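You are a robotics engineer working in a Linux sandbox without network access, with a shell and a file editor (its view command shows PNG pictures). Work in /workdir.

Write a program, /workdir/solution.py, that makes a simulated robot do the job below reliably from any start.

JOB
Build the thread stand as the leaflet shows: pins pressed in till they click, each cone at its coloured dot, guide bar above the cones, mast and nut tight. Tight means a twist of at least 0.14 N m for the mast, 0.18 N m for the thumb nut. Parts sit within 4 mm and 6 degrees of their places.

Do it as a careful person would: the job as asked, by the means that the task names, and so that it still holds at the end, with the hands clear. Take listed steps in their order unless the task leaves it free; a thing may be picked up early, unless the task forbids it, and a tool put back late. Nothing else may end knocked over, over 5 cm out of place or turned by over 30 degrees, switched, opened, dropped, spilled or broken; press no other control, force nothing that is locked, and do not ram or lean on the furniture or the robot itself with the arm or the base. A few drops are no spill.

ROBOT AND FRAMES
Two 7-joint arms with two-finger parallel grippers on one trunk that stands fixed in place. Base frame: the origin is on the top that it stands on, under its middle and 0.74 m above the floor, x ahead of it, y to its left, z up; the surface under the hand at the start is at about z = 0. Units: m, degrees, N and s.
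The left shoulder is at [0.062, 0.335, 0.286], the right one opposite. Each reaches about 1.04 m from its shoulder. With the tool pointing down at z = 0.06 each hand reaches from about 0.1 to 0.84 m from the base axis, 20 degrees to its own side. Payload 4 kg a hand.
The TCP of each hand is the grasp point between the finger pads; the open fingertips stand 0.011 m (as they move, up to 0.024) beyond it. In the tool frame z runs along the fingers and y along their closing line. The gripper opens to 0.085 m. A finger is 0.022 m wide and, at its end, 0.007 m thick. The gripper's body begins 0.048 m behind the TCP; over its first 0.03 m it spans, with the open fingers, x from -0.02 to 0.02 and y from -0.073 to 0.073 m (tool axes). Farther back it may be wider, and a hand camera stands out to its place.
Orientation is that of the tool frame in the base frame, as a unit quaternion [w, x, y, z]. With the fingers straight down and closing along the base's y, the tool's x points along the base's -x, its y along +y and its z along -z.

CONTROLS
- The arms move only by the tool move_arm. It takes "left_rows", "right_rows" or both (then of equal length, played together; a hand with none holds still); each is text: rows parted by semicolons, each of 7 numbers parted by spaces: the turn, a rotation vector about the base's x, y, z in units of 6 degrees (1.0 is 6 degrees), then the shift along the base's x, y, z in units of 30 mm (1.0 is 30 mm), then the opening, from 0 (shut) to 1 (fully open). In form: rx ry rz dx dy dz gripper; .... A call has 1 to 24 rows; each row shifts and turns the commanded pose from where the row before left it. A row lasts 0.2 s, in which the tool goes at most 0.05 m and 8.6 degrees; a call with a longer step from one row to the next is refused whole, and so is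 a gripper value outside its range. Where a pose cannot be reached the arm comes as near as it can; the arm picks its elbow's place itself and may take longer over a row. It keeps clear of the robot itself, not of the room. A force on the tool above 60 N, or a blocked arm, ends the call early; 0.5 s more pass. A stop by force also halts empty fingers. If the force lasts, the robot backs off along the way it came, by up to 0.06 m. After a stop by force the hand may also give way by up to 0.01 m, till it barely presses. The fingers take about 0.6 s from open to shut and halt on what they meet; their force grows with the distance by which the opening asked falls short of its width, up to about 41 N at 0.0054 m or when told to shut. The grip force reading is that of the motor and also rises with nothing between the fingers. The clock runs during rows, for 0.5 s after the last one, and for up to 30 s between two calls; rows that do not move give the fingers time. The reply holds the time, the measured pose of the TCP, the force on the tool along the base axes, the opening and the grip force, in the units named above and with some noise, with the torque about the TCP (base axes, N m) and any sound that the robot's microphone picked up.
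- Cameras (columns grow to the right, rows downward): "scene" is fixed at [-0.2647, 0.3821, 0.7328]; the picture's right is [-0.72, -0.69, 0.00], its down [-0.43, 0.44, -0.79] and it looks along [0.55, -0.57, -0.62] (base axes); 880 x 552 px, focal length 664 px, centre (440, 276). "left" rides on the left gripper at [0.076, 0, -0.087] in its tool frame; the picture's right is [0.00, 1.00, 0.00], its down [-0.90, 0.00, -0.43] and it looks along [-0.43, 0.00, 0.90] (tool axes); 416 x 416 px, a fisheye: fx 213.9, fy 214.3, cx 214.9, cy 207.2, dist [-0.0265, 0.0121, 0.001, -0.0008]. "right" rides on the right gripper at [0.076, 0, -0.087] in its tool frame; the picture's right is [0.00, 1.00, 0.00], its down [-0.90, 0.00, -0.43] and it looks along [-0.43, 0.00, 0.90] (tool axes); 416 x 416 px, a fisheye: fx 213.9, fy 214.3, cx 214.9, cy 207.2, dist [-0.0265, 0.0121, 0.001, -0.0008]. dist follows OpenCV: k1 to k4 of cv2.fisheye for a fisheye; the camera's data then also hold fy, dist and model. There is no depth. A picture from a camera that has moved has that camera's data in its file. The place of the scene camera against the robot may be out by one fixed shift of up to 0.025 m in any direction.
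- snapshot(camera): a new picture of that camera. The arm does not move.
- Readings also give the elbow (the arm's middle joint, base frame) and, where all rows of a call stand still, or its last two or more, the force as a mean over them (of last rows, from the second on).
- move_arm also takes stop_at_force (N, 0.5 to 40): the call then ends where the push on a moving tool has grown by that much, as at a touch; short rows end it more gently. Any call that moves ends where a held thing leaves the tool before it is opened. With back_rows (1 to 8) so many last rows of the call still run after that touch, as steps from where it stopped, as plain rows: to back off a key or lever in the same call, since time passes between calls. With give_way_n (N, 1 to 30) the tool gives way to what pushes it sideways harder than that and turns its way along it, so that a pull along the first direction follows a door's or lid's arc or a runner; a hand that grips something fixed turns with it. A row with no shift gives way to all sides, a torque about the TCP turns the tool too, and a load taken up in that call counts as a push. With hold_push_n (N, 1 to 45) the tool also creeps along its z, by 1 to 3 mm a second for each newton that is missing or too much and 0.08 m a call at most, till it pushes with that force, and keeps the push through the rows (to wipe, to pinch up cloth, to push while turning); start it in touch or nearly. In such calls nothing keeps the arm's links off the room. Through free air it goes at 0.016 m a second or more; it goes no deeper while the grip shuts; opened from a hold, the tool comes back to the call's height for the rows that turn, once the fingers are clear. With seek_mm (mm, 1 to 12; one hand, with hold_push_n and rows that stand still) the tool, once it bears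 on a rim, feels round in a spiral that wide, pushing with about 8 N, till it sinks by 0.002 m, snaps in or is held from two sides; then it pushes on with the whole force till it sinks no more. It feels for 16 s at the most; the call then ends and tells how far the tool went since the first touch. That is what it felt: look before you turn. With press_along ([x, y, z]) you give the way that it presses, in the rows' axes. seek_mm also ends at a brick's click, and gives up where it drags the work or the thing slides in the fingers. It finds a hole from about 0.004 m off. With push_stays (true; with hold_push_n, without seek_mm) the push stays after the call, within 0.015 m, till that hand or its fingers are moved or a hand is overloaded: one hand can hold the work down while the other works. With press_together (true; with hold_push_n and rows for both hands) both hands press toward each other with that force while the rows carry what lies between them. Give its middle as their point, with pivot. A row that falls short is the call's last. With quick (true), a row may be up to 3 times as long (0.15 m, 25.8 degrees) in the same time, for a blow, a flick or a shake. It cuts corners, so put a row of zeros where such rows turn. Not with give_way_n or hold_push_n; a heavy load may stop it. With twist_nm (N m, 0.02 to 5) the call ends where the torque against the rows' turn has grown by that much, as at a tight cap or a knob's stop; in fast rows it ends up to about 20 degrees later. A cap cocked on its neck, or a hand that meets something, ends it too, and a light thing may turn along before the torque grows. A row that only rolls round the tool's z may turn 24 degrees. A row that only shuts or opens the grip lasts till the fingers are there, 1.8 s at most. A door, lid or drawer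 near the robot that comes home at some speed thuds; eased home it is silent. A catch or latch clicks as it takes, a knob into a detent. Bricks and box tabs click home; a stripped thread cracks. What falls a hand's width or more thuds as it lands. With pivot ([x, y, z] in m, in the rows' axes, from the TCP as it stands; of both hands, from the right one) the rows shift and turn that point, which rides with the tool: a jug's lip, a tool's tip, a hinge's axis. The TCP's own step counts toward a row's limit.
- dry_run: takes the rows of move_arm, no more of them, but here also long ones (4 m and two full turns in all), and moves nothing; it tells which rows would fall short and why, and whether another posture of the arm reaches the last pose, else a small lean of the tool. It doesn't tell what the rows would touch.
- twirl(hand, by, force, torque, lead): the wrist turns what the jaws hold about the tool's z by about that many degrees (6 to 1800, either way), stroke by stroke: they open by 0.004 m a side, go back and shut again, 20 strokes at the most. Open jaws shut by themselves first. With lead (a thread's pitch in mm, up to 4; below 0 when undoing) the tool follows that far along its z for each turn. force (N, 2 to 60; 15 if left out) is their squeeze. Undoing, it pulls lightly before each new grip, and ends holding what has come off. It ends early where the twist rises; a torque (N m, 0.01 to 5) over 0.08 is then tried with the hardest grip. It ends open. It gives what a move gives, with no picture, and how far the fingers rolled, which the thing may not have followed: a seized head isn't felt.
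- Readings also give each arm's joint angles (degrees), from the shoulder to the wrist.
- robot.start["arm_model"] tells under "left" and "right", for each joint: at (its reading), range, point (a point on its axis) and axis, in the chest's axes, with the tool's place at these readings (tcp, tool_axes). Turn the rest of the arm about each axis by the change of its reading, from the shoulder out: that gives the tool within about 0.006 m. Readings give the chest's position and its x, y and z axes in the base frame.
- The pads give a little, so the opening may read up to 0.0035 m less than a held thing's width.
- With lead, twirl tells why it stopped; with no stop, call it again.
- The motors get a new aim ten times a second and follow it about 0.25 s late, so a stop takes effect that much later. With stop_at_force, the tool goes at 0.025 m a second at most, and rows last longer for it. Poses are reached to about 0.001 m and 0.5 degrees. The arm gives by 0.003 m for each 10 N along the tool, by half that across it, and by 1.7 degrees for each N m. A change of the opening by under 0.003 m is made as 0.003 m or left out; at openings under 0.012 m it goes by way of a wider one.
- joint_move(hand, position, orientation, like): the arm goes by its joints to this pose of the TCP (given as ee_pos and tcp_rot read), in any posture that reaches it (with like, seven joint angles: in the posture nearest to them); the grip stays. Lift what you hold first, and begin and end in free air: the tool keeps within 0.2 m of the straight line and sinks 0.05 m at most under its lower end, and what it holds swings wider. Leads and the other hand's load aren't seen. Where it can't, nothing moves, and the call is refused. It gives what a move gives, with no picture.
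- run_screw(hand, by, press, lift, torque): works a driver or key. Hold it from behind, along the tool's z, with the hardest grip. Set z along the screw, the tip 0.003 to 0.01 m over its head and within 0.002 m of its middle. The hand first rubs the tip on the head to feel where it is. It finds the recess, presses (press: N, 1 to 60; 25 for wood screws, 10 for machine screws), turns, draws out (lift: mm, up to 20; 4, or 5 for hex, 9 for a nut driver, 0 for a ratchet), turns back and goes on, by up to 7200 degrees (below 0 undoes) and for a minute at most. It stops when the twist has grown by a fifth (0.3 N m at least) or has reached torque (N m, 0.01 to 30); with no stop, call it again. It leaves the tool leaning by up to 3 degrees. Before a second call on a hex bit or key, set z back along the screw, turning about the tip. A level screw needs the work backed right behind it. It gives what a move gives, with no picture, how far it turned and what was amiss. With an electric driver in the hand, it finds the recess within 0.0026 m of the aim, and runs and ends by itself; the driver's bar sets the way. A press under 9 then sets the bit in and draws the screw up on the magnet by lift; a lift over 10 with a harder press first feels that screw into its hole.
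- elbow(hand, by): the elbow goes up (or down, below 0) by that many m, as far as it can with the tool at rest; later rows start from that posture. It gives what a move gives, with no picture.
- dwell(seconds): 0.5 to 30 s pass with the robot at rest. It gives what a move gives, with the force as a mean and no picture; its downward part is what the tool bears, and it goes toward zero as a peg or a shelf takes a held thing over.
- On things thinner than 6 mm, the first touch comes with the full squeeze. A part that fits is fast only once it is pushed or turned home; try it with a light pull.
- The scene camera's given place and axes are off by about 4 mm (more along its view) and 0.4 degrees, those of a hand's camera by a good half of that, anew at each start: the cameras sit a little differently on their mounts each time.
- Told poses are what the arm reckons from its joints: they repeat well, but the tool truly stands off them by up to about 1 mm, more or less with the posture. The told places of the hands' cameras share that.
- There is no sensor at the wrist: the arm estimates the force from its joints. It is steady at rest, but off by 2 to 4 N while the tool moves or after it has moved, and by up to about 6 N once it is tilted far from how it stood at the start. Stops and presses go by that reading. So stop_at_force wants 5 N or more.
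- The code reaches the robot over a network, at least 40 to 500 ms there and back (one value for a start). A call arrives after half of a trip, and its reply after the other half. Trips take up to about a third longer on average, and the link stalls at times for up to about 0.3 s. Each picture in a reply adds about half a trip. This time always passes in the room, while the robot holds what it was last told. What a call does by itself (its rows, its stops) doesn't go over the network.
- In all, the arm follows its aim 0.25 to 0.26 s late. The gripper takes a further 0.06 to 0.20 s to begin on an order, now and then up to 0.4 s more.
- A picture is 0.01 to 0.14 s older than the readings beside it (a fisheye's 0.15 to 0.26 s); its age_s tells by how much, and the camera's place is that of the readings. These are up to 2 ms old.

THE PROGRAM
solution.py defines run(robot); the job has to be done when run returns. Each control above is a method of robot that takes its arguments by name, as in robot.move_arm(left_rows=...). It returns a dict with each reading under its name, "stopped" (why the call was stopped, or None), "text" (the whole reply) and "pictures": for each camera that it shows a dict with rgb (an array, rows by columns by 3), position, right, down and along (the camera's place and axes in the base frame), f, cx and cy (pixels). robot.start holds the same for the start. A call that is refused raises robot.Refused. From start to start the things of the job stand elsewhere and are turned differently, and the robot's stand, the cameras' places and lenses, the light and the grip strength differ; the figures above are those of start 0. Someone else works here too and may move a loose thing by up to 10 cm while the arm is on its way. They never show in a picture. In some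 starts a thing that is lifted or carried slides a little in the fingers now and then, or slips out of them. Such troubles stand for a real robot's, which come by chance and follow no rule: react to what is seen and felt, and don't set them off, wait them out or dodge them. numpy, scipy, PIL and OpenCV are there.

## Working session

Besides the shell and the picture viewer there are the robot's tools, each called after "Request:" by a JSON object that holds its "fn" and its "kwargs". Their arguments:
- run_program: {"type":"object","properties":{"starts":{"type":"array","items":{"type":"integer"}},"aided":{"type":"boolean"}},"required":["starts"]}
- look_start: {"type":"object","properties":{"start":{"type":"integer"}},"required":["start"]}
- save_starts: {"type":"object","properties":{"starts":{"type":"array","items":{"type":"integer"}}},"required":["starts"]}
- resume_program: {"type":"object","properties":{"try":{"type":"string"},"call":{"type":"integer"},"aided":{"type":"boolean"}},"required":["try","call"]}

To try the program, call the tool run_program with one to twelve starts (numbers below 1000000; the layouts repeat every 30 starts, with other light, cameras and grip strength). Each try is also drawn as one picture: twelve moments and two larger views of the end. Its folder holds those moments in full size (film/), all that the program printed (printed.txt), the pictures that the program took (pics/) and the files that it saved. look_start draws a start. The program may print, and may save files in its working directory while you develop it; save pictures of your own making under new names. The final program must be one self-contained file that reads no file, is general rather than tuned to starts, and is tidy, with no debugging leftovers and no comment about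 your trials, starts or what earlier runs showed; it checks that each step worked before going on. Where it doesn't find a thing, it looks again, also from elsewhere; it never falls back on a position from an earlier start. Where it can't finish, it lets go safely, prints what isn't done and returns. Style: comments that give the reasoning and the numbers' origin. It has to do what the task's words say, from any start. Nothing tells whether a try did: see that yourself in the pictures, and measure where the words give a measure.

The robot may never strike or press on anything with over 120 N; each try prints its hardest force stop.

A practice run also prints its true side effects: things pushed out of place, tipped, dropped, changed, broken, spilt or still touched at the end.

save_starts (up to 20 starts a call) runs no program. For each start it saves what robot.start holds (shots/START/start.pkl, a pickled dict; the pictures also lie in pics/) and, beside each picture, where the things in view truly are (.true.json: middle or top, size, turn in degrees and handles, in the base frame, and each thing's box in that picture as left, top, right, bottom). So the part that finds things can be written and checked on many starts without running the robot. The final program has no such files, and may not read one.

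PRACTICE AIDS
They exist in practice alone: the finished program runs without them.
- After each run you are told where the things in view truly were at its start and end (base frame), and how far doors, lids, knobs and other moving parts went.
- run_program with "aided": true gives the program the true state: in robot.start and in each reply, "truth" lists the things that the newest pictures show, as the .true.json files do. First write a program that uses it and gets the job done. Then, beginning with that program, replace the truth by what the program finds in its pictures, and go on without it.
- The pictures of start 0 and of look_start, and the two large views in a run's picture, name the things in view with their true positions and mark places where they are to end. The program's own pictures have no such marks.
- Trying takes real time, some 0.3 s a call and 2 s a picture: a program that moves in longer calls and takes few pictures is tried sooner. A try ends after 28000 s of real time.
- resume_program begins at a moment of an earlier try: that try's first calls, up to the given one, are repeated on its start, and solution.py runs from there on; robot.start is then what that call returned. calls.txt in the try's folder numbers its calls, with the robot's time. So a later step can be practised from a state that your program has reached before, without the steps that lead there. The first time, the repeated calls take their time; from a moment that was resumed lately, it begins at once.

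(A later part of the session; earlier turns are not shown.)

View /workdir/v/m0.png

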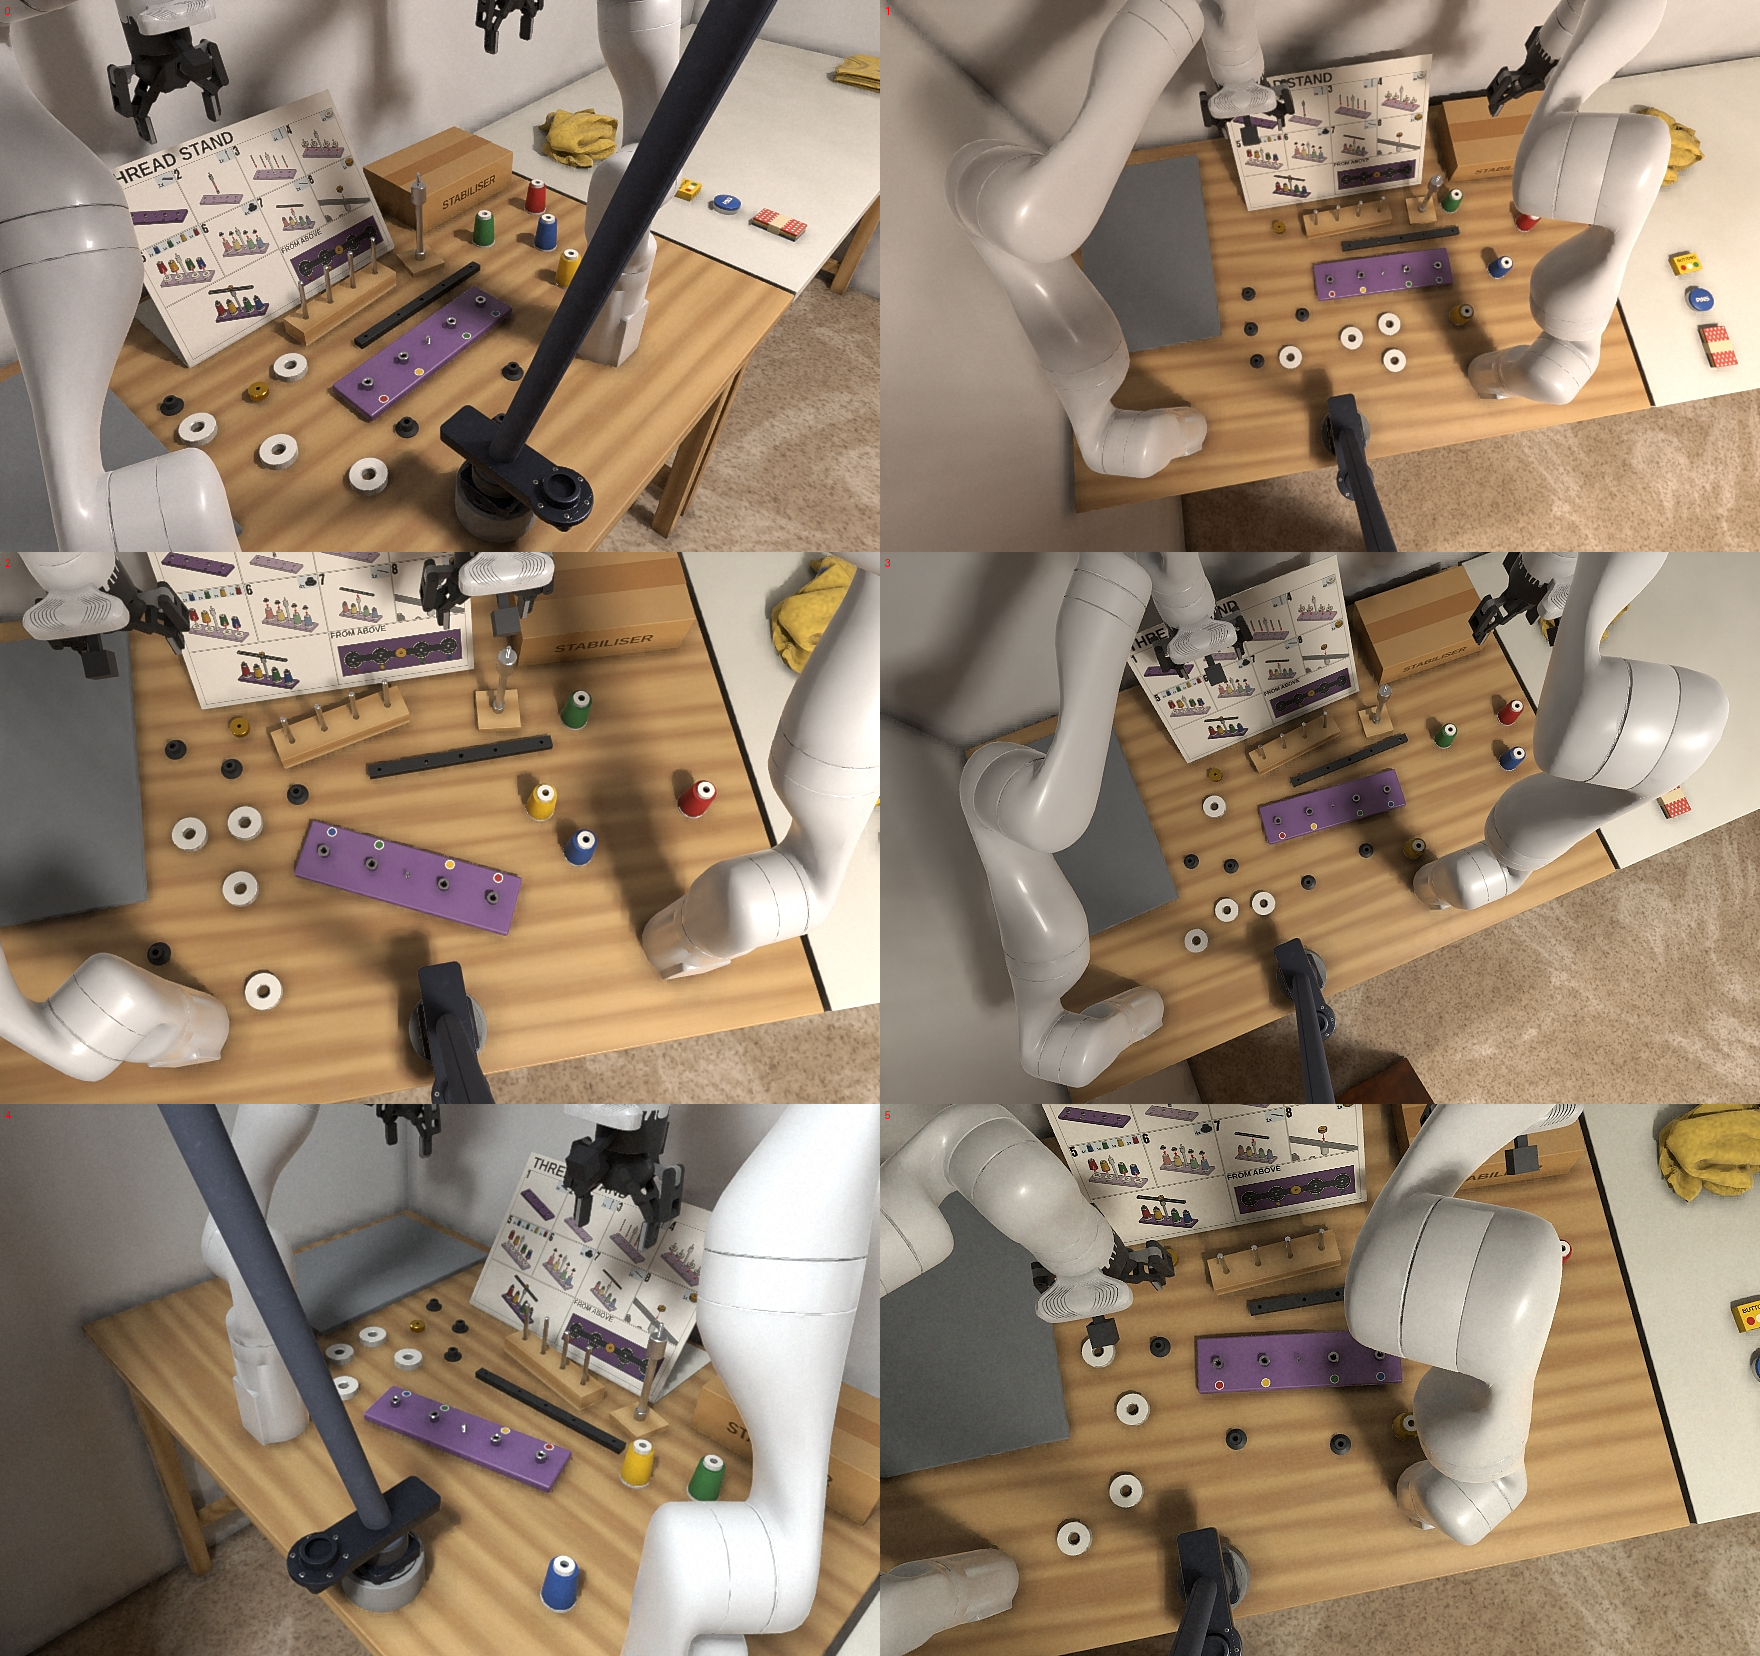

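View /workdir/v/m1.png

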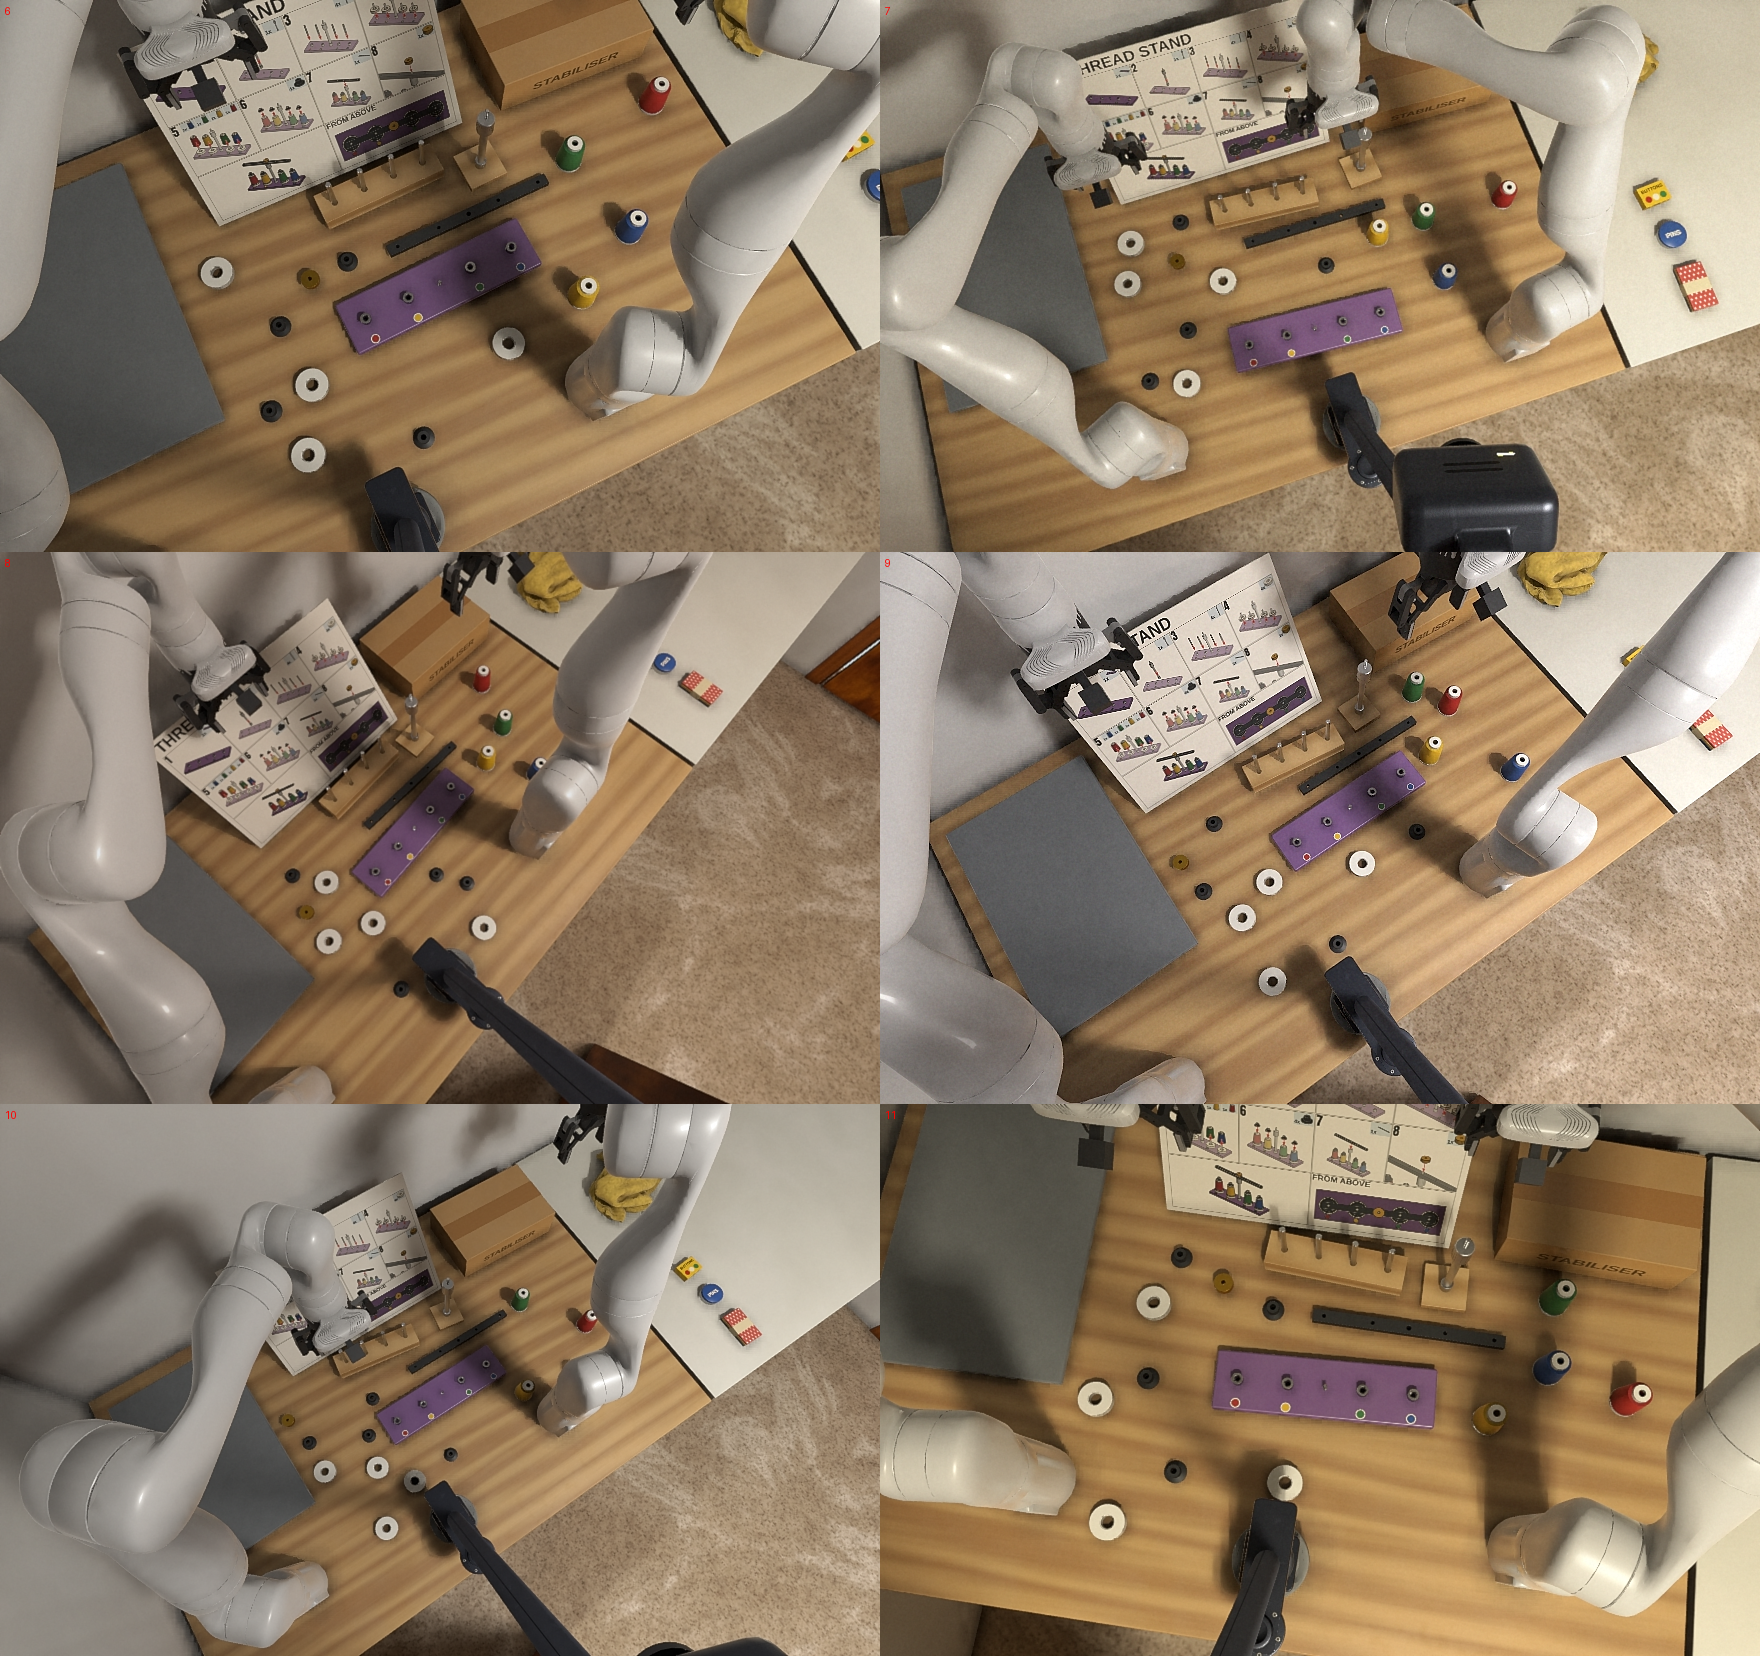

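View /workdir/v/m3.png

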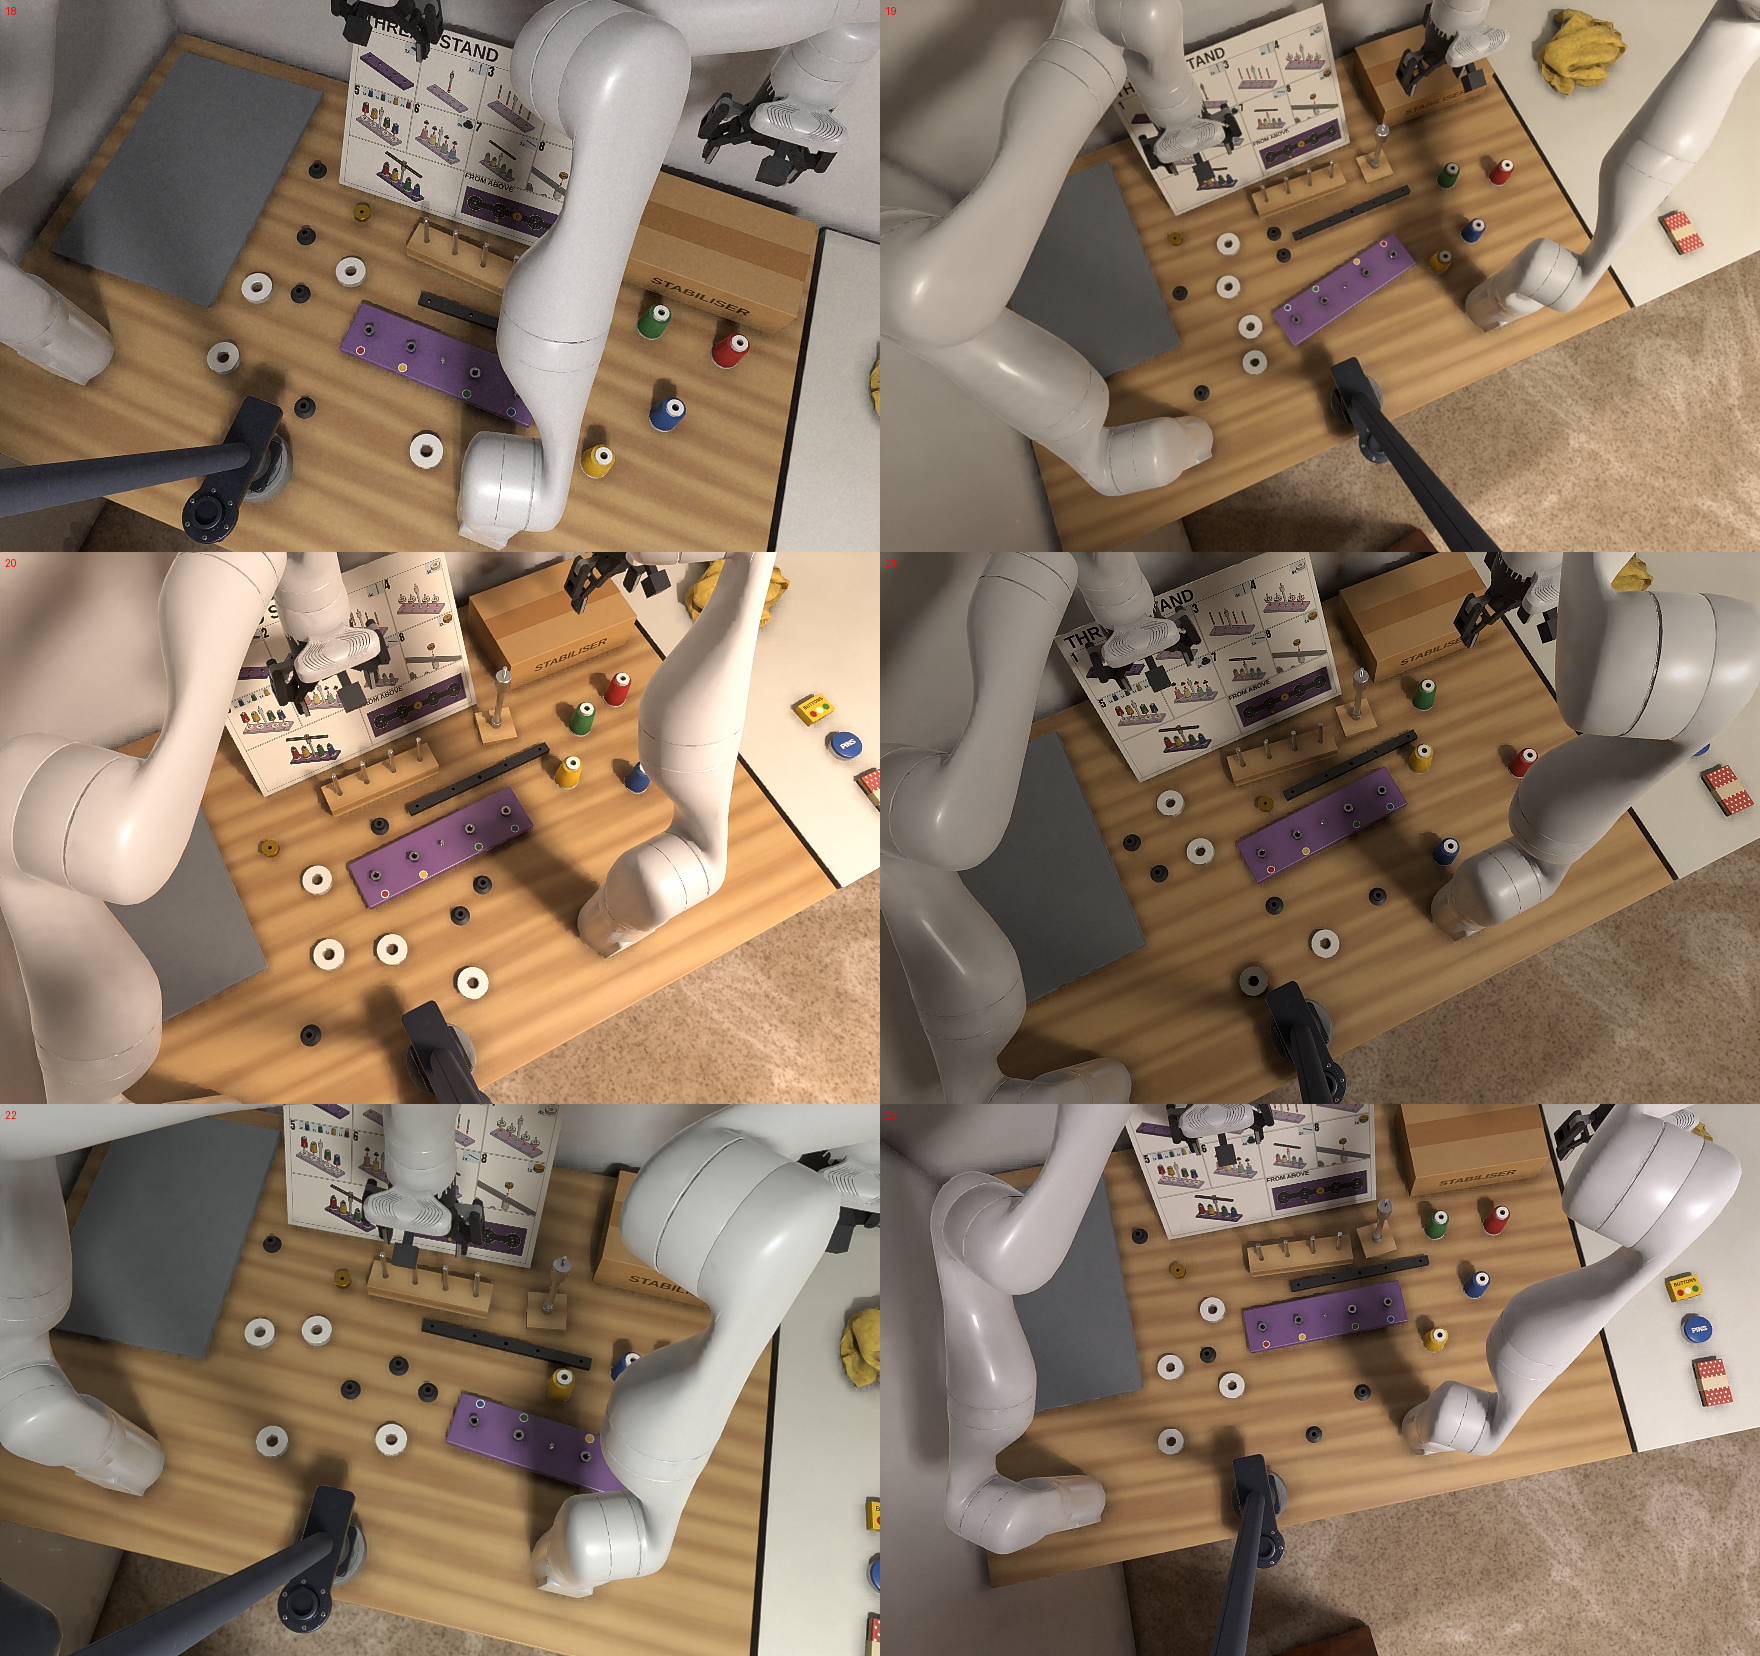

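```bash
cd /workdir && cat > lay.py <<'E'
import json,pickle,numpy as np
import cv2
def truth(s):
    th={}
    for c in ['scene','left','right']:
        for t in json.load(open(f'shots/{s}/pics/000_{c}.true.json'))['things']:
            th[(t['name'],tuple(t['centre']))]=t
    return list(th.values())
if __name__=='__main__':
    W,H=400,250
    M=np.full((H*6,W*5,3),255,np.uint8)
    sc=270
    for s in range(30):
        ox,oy=(s%5)*W+W//2,(s//5)*H+H-40
        P=lambda x,y:(int(ox-y*sc),int(oy-x*sc))
        cv2.putText(M,str(s),((s%5)*W+5,(s//5)*H+20),0,0.6,(0,0,0),1)
        for p in [(0,0),(.062,.335),(.062,-.335)]: cv2.circle(M,P(*p),int(.046*sc),(150,150,150),1)
        col={'cone seat':(200,200,0),'thread cone':(0,0,255),'spool cap':(0,0,0),'mast':(0,150,0),'spool pin':(255,0,0),'guide bar':(0,0,0),'thread stand base':(200,0,200)}
        for t in truth(s):
            c=t['centre'];a=np.radians(t['yaw']);u=np.array([np.cos(a),np.sin(a)]);v=np.array([-u[1],u[0]])
            if t['size'][0]>.1:
                pts=[P(*(np.array(c[:2])+i*u*t['size'][0]/2+j*v*t['size'][1]/2)) for i,j in[(1,1),(1,-1),(-1,-1),(-1,1)]]
                cv2.polylines(M,[np.array(pts)],True,col[t['name']],1)
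            else: cv2.circle(M,P(*c[:2]),max(2,int(t['size'][0]/2*sc)),col.get(t['name'],(0,128,255)),-1)
        cv2.rectangle(M,((s%5)*W,(s//5)*H),((s%5)*W+W,(s//5)*H+H),(0,0,0),1)
    cv2.imwrite('v/lay.png',M)
    al={}
    for s in range(30):
        for t in truth(s): al.setdefault(t['name'],[]).append(t['centre']+t['size']+[t['yaw']])
    for n,v in al.items():
        v=np.array(v);print(n,len(v),v.min(0),v.max(0))
    for s in range(30):
        d=pickle.load(open(f'shots/{s}/start.pkl','rb'));p=d['pictures']
        print(s,p['scene']['position'],p['scene']['f'],p['scene']['rgb'].shape,p['left']['f'],p['left']['rgb'].shape,p['left'].get('model'),p['right']['f'],d['left_ee_pos'],d['right_ee_pos'],d['chest position'],[ (t['yaw']) for t in truth(s) if 'base' in t['name']])
E
python3 lay.py
```

```text
thread stand base 30 [ 1.51e-01 -2.82e-01  1.50e-02  3.10e-01  8.50e-02  3.00e-02 -9.80e+01] [3.19e-01 1.11e-01 1.50e-02 3.10e-01 8.50e-02 3.00e-02 1.07e+02]
cone seat 120 [-1.00e-03 -2.39e-01  7.00e-03  4.80e-02  4.60e-02  1.30e-02 -1.79e+02] [4.62e-01 4.13e-01 7.00e-03 4.80e-02 4.60e-02 1.30e-02 1.80e+02]
thread cone 120 [ 8.80e-02 -6.66e-01  3.10e-02  4.20e-02  4.00e-02  6.20e-02 -1.78e+02] [ 4.71e-01 -1.09e-01  3.10e-02  4.20e-02  4.00e-02  6.20e-02  1.76e+02]
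spool cap 120 [ 5.40e-02 -2.92e-01  8.00e-03  3.20e-02  3.20e-02  1.60e-02 -1.79e+02] [5.51e-01 4.22e-01 8.00e-03 3.20e-02 3.20e-02 1.60e-02 1.76e+02]
guide bar 30 [ 3.15e-01 -2.85e-01  6.00e-03  2.76e-01  1.80e-02  1.20e-02 -9.20e+01] [3.96e-01 7.20e-02 6.00e-03 2.76e-01 1.80e-02 1.20e-02 9.30e+01]
mast 30 [ 3.96e-01 -3.93e-01  9.80e-02  2.50e-02  2.50e-02  1.72e-01 -1.79e+02] [ 4.68e-01 -4.50e-02  9.80e-02  2.50e-02  2.50e-02  1.72e-01  1.78e+02]
spool pin 30 [ 3.89e-01 -1.52e-01  5.30e-02  8.00e-03  8.00e-03  9.60e-02 -1.80e+02] [4.81e-01 2.02e-01 5.30e-02 8.00e-03 8.00e-03 9.60e-02 1.80e+02]
0 [-0.2647  0.3821  0.7328] 663.6 (552, 880, 3) 213.9 (416, 416, 3) fisheye 213.9 [0.5429, 0.0219, 0.3352] [0.4108, -0.5072, 0.3452] [-0.0, 0.0001, 0.2859] [-90.0]
1 [0.0761 0.0395 1.0247] 456.1 (552, 880, 3) 213.9 (416, 416, 3) fisheye 213.9 [0.5383, 0.0771, 0.3216] [0.496, -0.3822, 0.3313] [-0.0002, -0.0, 0.2858] [-92.0]
2 [-0.0479  0.0233  1.037 ] 741.8 (552, 880, 3) 213.9 (416, 416, 3) fisheye 213.9 [0.4626, 0.2848, 0.2762] [0.445, -0.1169, 0.2755] [0.0001, -0.0001, 0.2857] [64.0]
3 [ 0.0979 -0.0804  1.0555] 485.3 (552, 880, 3) 213.9 (416, 416, 3) fisheye 213.9 [0.539, -0.0711, 0.3119] [0.396, -0.5191, 0.3479] [-0.0001, -0.0, 0.2859] [-96.0]
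4 [-0.2935 -0.4189  0.7048] 681.7 (552, 880, 3) 213.9 (416, 416, 3) fisheye 213.9 [0.4914, 0.5188, 0.2858] [0.3761, -0.0004, 0.3371] [-0.0, 0.0001, 0.2858] [107.0]
5 [ 0.0966 -0.1711  1.0686] 694.8 (552, 880, 3) 213.9 (416, 416, 3) fisheye 213.9 [0.3756, 0.0159, 0.2496] [0.4507, -0.4309, 0.3112] [0.0, -0.0001, 0.2858] [-98.0]
6 [ 0.0311 -0.0613  1.0707] 712.5 (552, 880, 3) 213.9 (416, 416, 3) fisheye 213.9 [0.5432, -0.0149, 0.3275] [0.4138, -0.6284, 0.282] [-0.0, -0.0001, 0.2858] [-88.0]
7 [-0.0748  0.0851  1.3913] 758.3 (552, 880, 3) 213.9 (416, 416, 3) fisheye 213.9 [0.4782, 0.2589, 0.2413] [0.4466, -0.1094, 0.2557] [-0.0001, -0.0, 0.2857] [-94.0]
8 [0.0184 0.0101 0.9688] 462.8 (552, 880, 3) 213.9 (416, 416, 3) fisheye 213.9 [0.5374, -0.0804, 0.2951] [0.3884, -0.4924, 0.3246] [-0.0002, 0.0002, 0.2857] [-88.0]
9 [0.0754 0.0347 0.9634] 506.3 (552, 880, 3) 213.9 (416, 416, 3) fisheye 213.9 [0.5384, 0.0713, 0.3371] [0.3931, -0.3758, 0.3306] [-0.0001, 0.0002, 0.286] [-89.0]
10 [0.0212 0.0258 1.073 ] 466.0 (552, 880, 3) 213.9 (416, 416, 3) fisheye 213.9 [0.3765, -0.0013, 0.2719] [0.4359, -0.5827, 0.3309] [-0.0, 0.0, 0.2857] [-90.0]
11 [ 0.0359 -0.0599  1.0601] 747.7 (552, 880, 3) 213.9 (416, 416, 3) fisheye 213.9 [0.4195, 0.1879, 0.3235] [0.4994, -0.2151, 0.2525] [0.0001, -0.0001, 0.2858] [-87.0]
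12 [ 0.0665 -0.0692  1.0588] 541.2 (552, 880, 3) 213.9 (416, 416, 3) fisheye 213.9 [0.5364, -0.0868, 0.2893] [0.4784, -0.5016, 0.2748] [0.0001, -0.0001, 0.2858] [-89.0]
13 [-0.011  -0.1451  1.102 ] 608.6 (552, 880, 3) 213.9 (416, 416, 3) fisheye 213.9 [0.3752, -0.0274, 0.2521] [0.4141, -0.4709, 0.3326] [0.0002, 0.0, 0.2859] [91.0]
14 [-0.0989 -0.2104  1.0102] 703.0 (552, 880, 3) 213.9 (416, 416, 3) fisheye 213.9 [0.3764, -0.0102, 0.2716] [0.4696, -0.573, 0.3212] [0.0001, -0.0001, 0.2856] [-90.0]
15 [-0.0326 -0.2311  1.06  ] 588.4 (552, 880, 3) 213.9 (416, 416, 3) fisheye 213.9 [0.371, -0.0593, 0.2638] [0.4658, -0.5912, 0.2539] [0.0001, 0.0, 0.2858] [-90.0]
16 [0.0303 0.0838 1.0385] 475.9 (552, 880, 3) 213.9 (416, 416, 3) fisheye 213.9 [0.5429, -0.0235, 0.3064] [0.4414, -0.5558, 0.3319] [-0.0001, -0.0, 0.2858] [-92.0]
17 [ 0.0618 -0.164   1.0499] 758.3 (552, 880, 3) 213.9 (416, 416, 3) fisheye 213.9 [0.3759, -0.0065, 0.2397] [0.3969, -0.3703, 0.3454] [-0.0, 0.0, 0.2856] [-87.0]
18 [-0.0622 -0.2919  1.0328] 686.2 (552, 880, 3) 213.9 (416, 416, 3) fisheye 213.9 [0.5432, -0.0022, 0.3029] [0.5185, -0.4889, 0.3034] [-0.0, 0.0001, 0.2858] [-92.0]
19 [0.0255 0.0697 1.0376] 498.4 (552, 880, 3) 213.9 (416, 416, 3) fisheye 213.9 [0.4512, 0.0887, 0.2957] [0.4353, -0.3257, 0.2829] [-0.0002, 0.0002, 0.2859] [101.0]
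20 [-7.500e-03 -3.000e-04  9.923e-01] 613.5 (552, 880, 3) 213.9 (416, 416, 3) fisheye 213.9 [0.453, -0.0792, 0.3089] [0.4767, -0.5211, 0.2404] [-0.0001, 0.0001, 0.2858] [-89.0]
21 [ 0.0293 -0.0535  1.0574] 594.8 (552, 880, 3) 213.9 (416, 416, 3) fisheye 213.9 [0.5421, -0.0356, 0.2891] [0.3803, -0.4983, 0.31] [0.0, -0.0002, 0.2858] [-87.0]
22 [-0.0796 -0.1725  1.0744] 705.5 (552, 880, 3) 213.9 (416, 416, 3) fisheye 213.9 [0.3723, -0.0549, 0.2789] [0.4467, -0.473, 0.3481] [-0.0002, -0.0001, 0.286] [84.0]
23 [ 0.0388 -0.1177  1.1358] 584.8 (552, 880, 3) 213.9 (416, 416, 3) fisheye 213.9 [0.5381, -0.0778, 0.2898] [0.4234, -0.6219, 0.2817] [0.0001, 0.0001, 0.2857] [-90.0]
24 [-0.1628  0.3118  0.9063] 657.8 (552, 880, 3) 213.9 (416, 416, 3) fisheye 213.9 [0.3762, -0.0094, 0.2697] [0.3992, -0.4914, 0.3148] [-0.0001, 0.0001, 0.286] [-85.0]
25 [0.076  0.0033 1.0038] 575.1 (552, 880, 3) 213.9 (416, 416, 3) fisheye 213.9 [0.4591, 0.0296, 0.2451] [0.4449, -0.5072, 0.2901] [-0.0, -0.0001, 0.2856] [-87.0]
26 [0.0761 0.0551 1.0402] 414.8 (552, 880, 3) 213.9 (416, 416, 3) fisheye 213.9 [0.5432, -0.0112, 0.322] [0.5129, -0.506, 0.2416] [0.0001, -0.0001, 0.2859] [-90.0]
27 [-0.0951  0.188   1.0434] 507.0 (552, 880, 3) 213.9 (416, 416, 3) fisheye 213.9 [0.4139, 0.2012, 0.2928] [0.4532, -0.0801, 0.3302] [-0.0002, 0.0, 0.2858] [-91.0]
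28 [-0.0686  0.037   1.0106] 598.6 (552, 880, 3) 213.9 (416, 416, 3) fisheye 213.9 [0.4664, 0.2791, 0.2927] [0.4389, -0.1375, 0.3442] [-0.0001, 0.0001, 0.2859] [-89.0]
29 [-0.1225 -0.4344  1.3147] 758.3 (552, 880, 3) 213.9 (416, 416, 3) fisheye 213.9 [0.3763, 0.0031, 0.262] [0.3925, -0.376, 0.3335] [0.0, 0.0001, 0.2858] [-92.0]
```

View /workdir/v/lay.png

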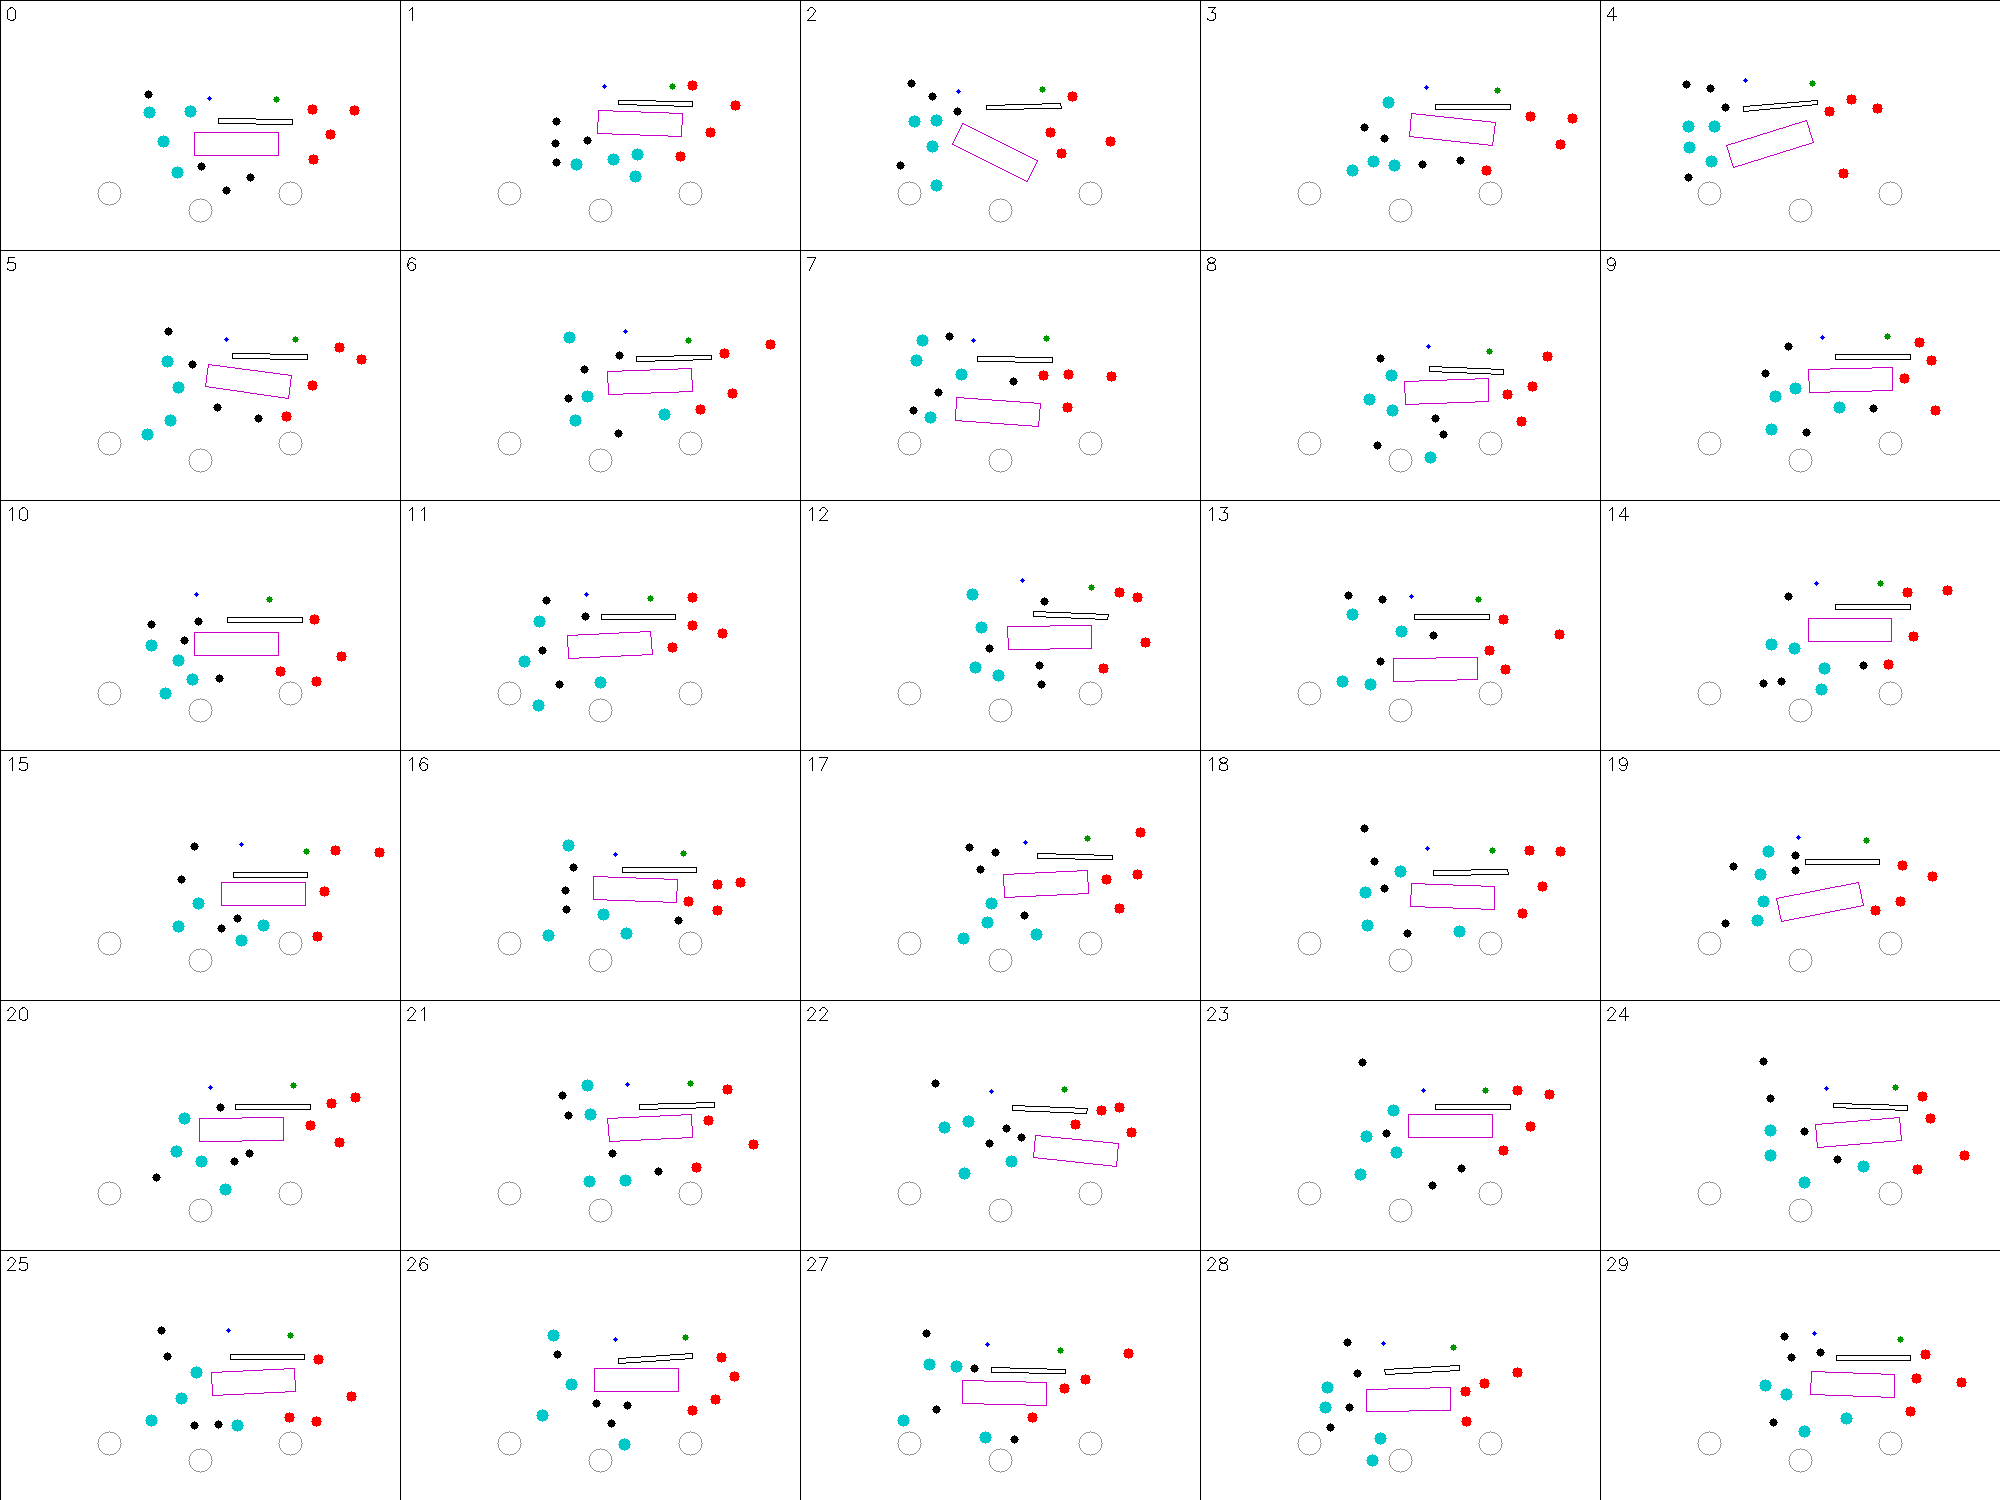

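```bash
cd /workdir && cat > core0.py <<'E'
import time, pickle, os
import numpy as np, cv2
from scipy.spatial.transform import Rotation as Rot

def quat_R(q): return Rot.from_quat([q[1],q[2],q[3],q[0]]).as_matrix()
DOWN=np.diag([-1.,1.,-1.])
def down(yaw=0.,pitch=0.):
    return Rot.from_euler('z',yaw,degrees=True).as_matrix()@Rot.from_euler('y',pitch,degrees=True).as_matrix()@DOWN
class B:
    def __init__(s,robot):
        s.r=robot; s.last=robot.start; s.n=0
        s.cmd={h:(np.array(s.last[h+'_ee_pos']),quat_R(s.last[h+'_tcp_rot'])) for h in('left','right')}
        s.g={'left':1.,'right':1.}
    def sync(s,h): s.cmd[h]=(np.array(s.last[h+'_ee_pos']),quat_R(s.last[h+'_tcp_rot']))
    def rows(s,h,p,R=None,g=None,step=.045,n=None):
        p0,R0=s.cmd[h]; R=R0 if R is None else R; g=s.g[h] if g is None else g
        d=np.array(p)-p0; rv=Rot.from_matrix(R@R0.T).as_rotvec(degrees=True)
        n=n or max(1,int(np.ceil(max(np.linalg.norm(d)/step,np.linalg.norm(rv)/8))))
        row=' '.join(f'{v:.5f}' for v in [*(rv/6/n),*(d/.03/n),g])
        return [row]*n,R,g
    def go(s,h,p,R=None,g=None,step=.045,n=None,show=True,**kw):
        rows,R,g=s.rows(h,p,R,g,step,n)
        for i in range(0,len(rows),24):
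            t=time.time()
            s.last=s.r.move_arm(**{h+'_rows':';'.join(rows[i:i+24])},**kw)
        s.cmd[h]=(np.array(p,float),R); s.g[h]=g
        if show: s.show(h,f'go {np.round(p,4)} {kw} rt={time.time()-t:.1f}')
        if s.last['stopped']: s.sync(h)
        return s.last
    def show(s,h,tag=''):
        r=s.last
        print(tag,'| t',r['clock'],r[h+'_ee_pos'],r[h+'_tcp_rot'],'F',r[h+'_wrist_force'],'T',r[h+'_wrist_torque'],'w',r[h+'_width'],r[h+'_gripper_force'],'J',r[h+'_joint angles'],'stop',r['stopped'],list(r.get('pictures',{})))
    def snap(s,c,name):
        t=time.time()
        r=s.r.snapshot(camera=c); pickle.dump(r,open(f'{name}.pkl','wb')); print('snap',name,round(time.time()-t,1),r['clock']); return r
    def truth(s,name): return [t for t in s.r.start['truth'] if t['name']==name]
E
cat core0.py > solution.py; cat >> solution.py <<'E'
def run(robot):
    b=B(robot)
    print(os.getcwd(), os.listdir('.'), [m for m in dir(robot) if not m.startswith('_')])
    print(robot.start['truth'])
    r=b.go('left',[.40,.25,.30],down(0))
    print(r['text']); print(r.keys())
    print(robot.dry_run(right_rows='0 0 0 -3 12 -5 1'))
    r=b.go('right',[.245,-.135,.25],down(0))
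    r=b.snap('right','a'); print(r['text'],r.keys())
    b.go('right',[.245,-.135,.08],down(0)); b.snap('right','b')
    b.go('right',[.245,-.135,.045],down(0)); b.snap('right','c')
    b.go('right',[.328,-.205,.06],down(0)); b.snap('right','d')
    b.go('right',[.328,-.205,.22],down(0));
    b.go('right',[.409,-.285,.22],down(0)); b.snap('right','e')
    b.go('right',[.35,-.285,.22],down(0));
    b.go('right',[.35,-.285,.13],down(0,-45)); b.snap('right','f')
    b.go('right',[.35,-.285,.05],down(0,-45)); b.snap('right','g')
    b.go('right',[.33,-.285,.25],down(0))
    b.go('right',[.371,-.415,.25],down(0))
    b.go('right',[.371,-.415,.09],down(0)); b.snap('right','h')
    b.go('left',[.33,.12,.05],down(0)); b.snap('left','i')
    b.go('left',[.33,.12,.2],down(0));
    b.go('left',[.413,-.036,.2],down(0)); b.snap('left','j')
    b.go('left',[.413,-.036,.12],down(0)); b.snap('left','k')
    b.go('left',[.413,-.036,.2],down(0));
    b.go('left',[.162,-.007,.2],down(-60)); b.snap('left','l')
    b.go('left',[.162,-.007,.04],down(-60)); b.snap('left','m')
    b.snap('scene','n')
E
```

```text
(no output)
```

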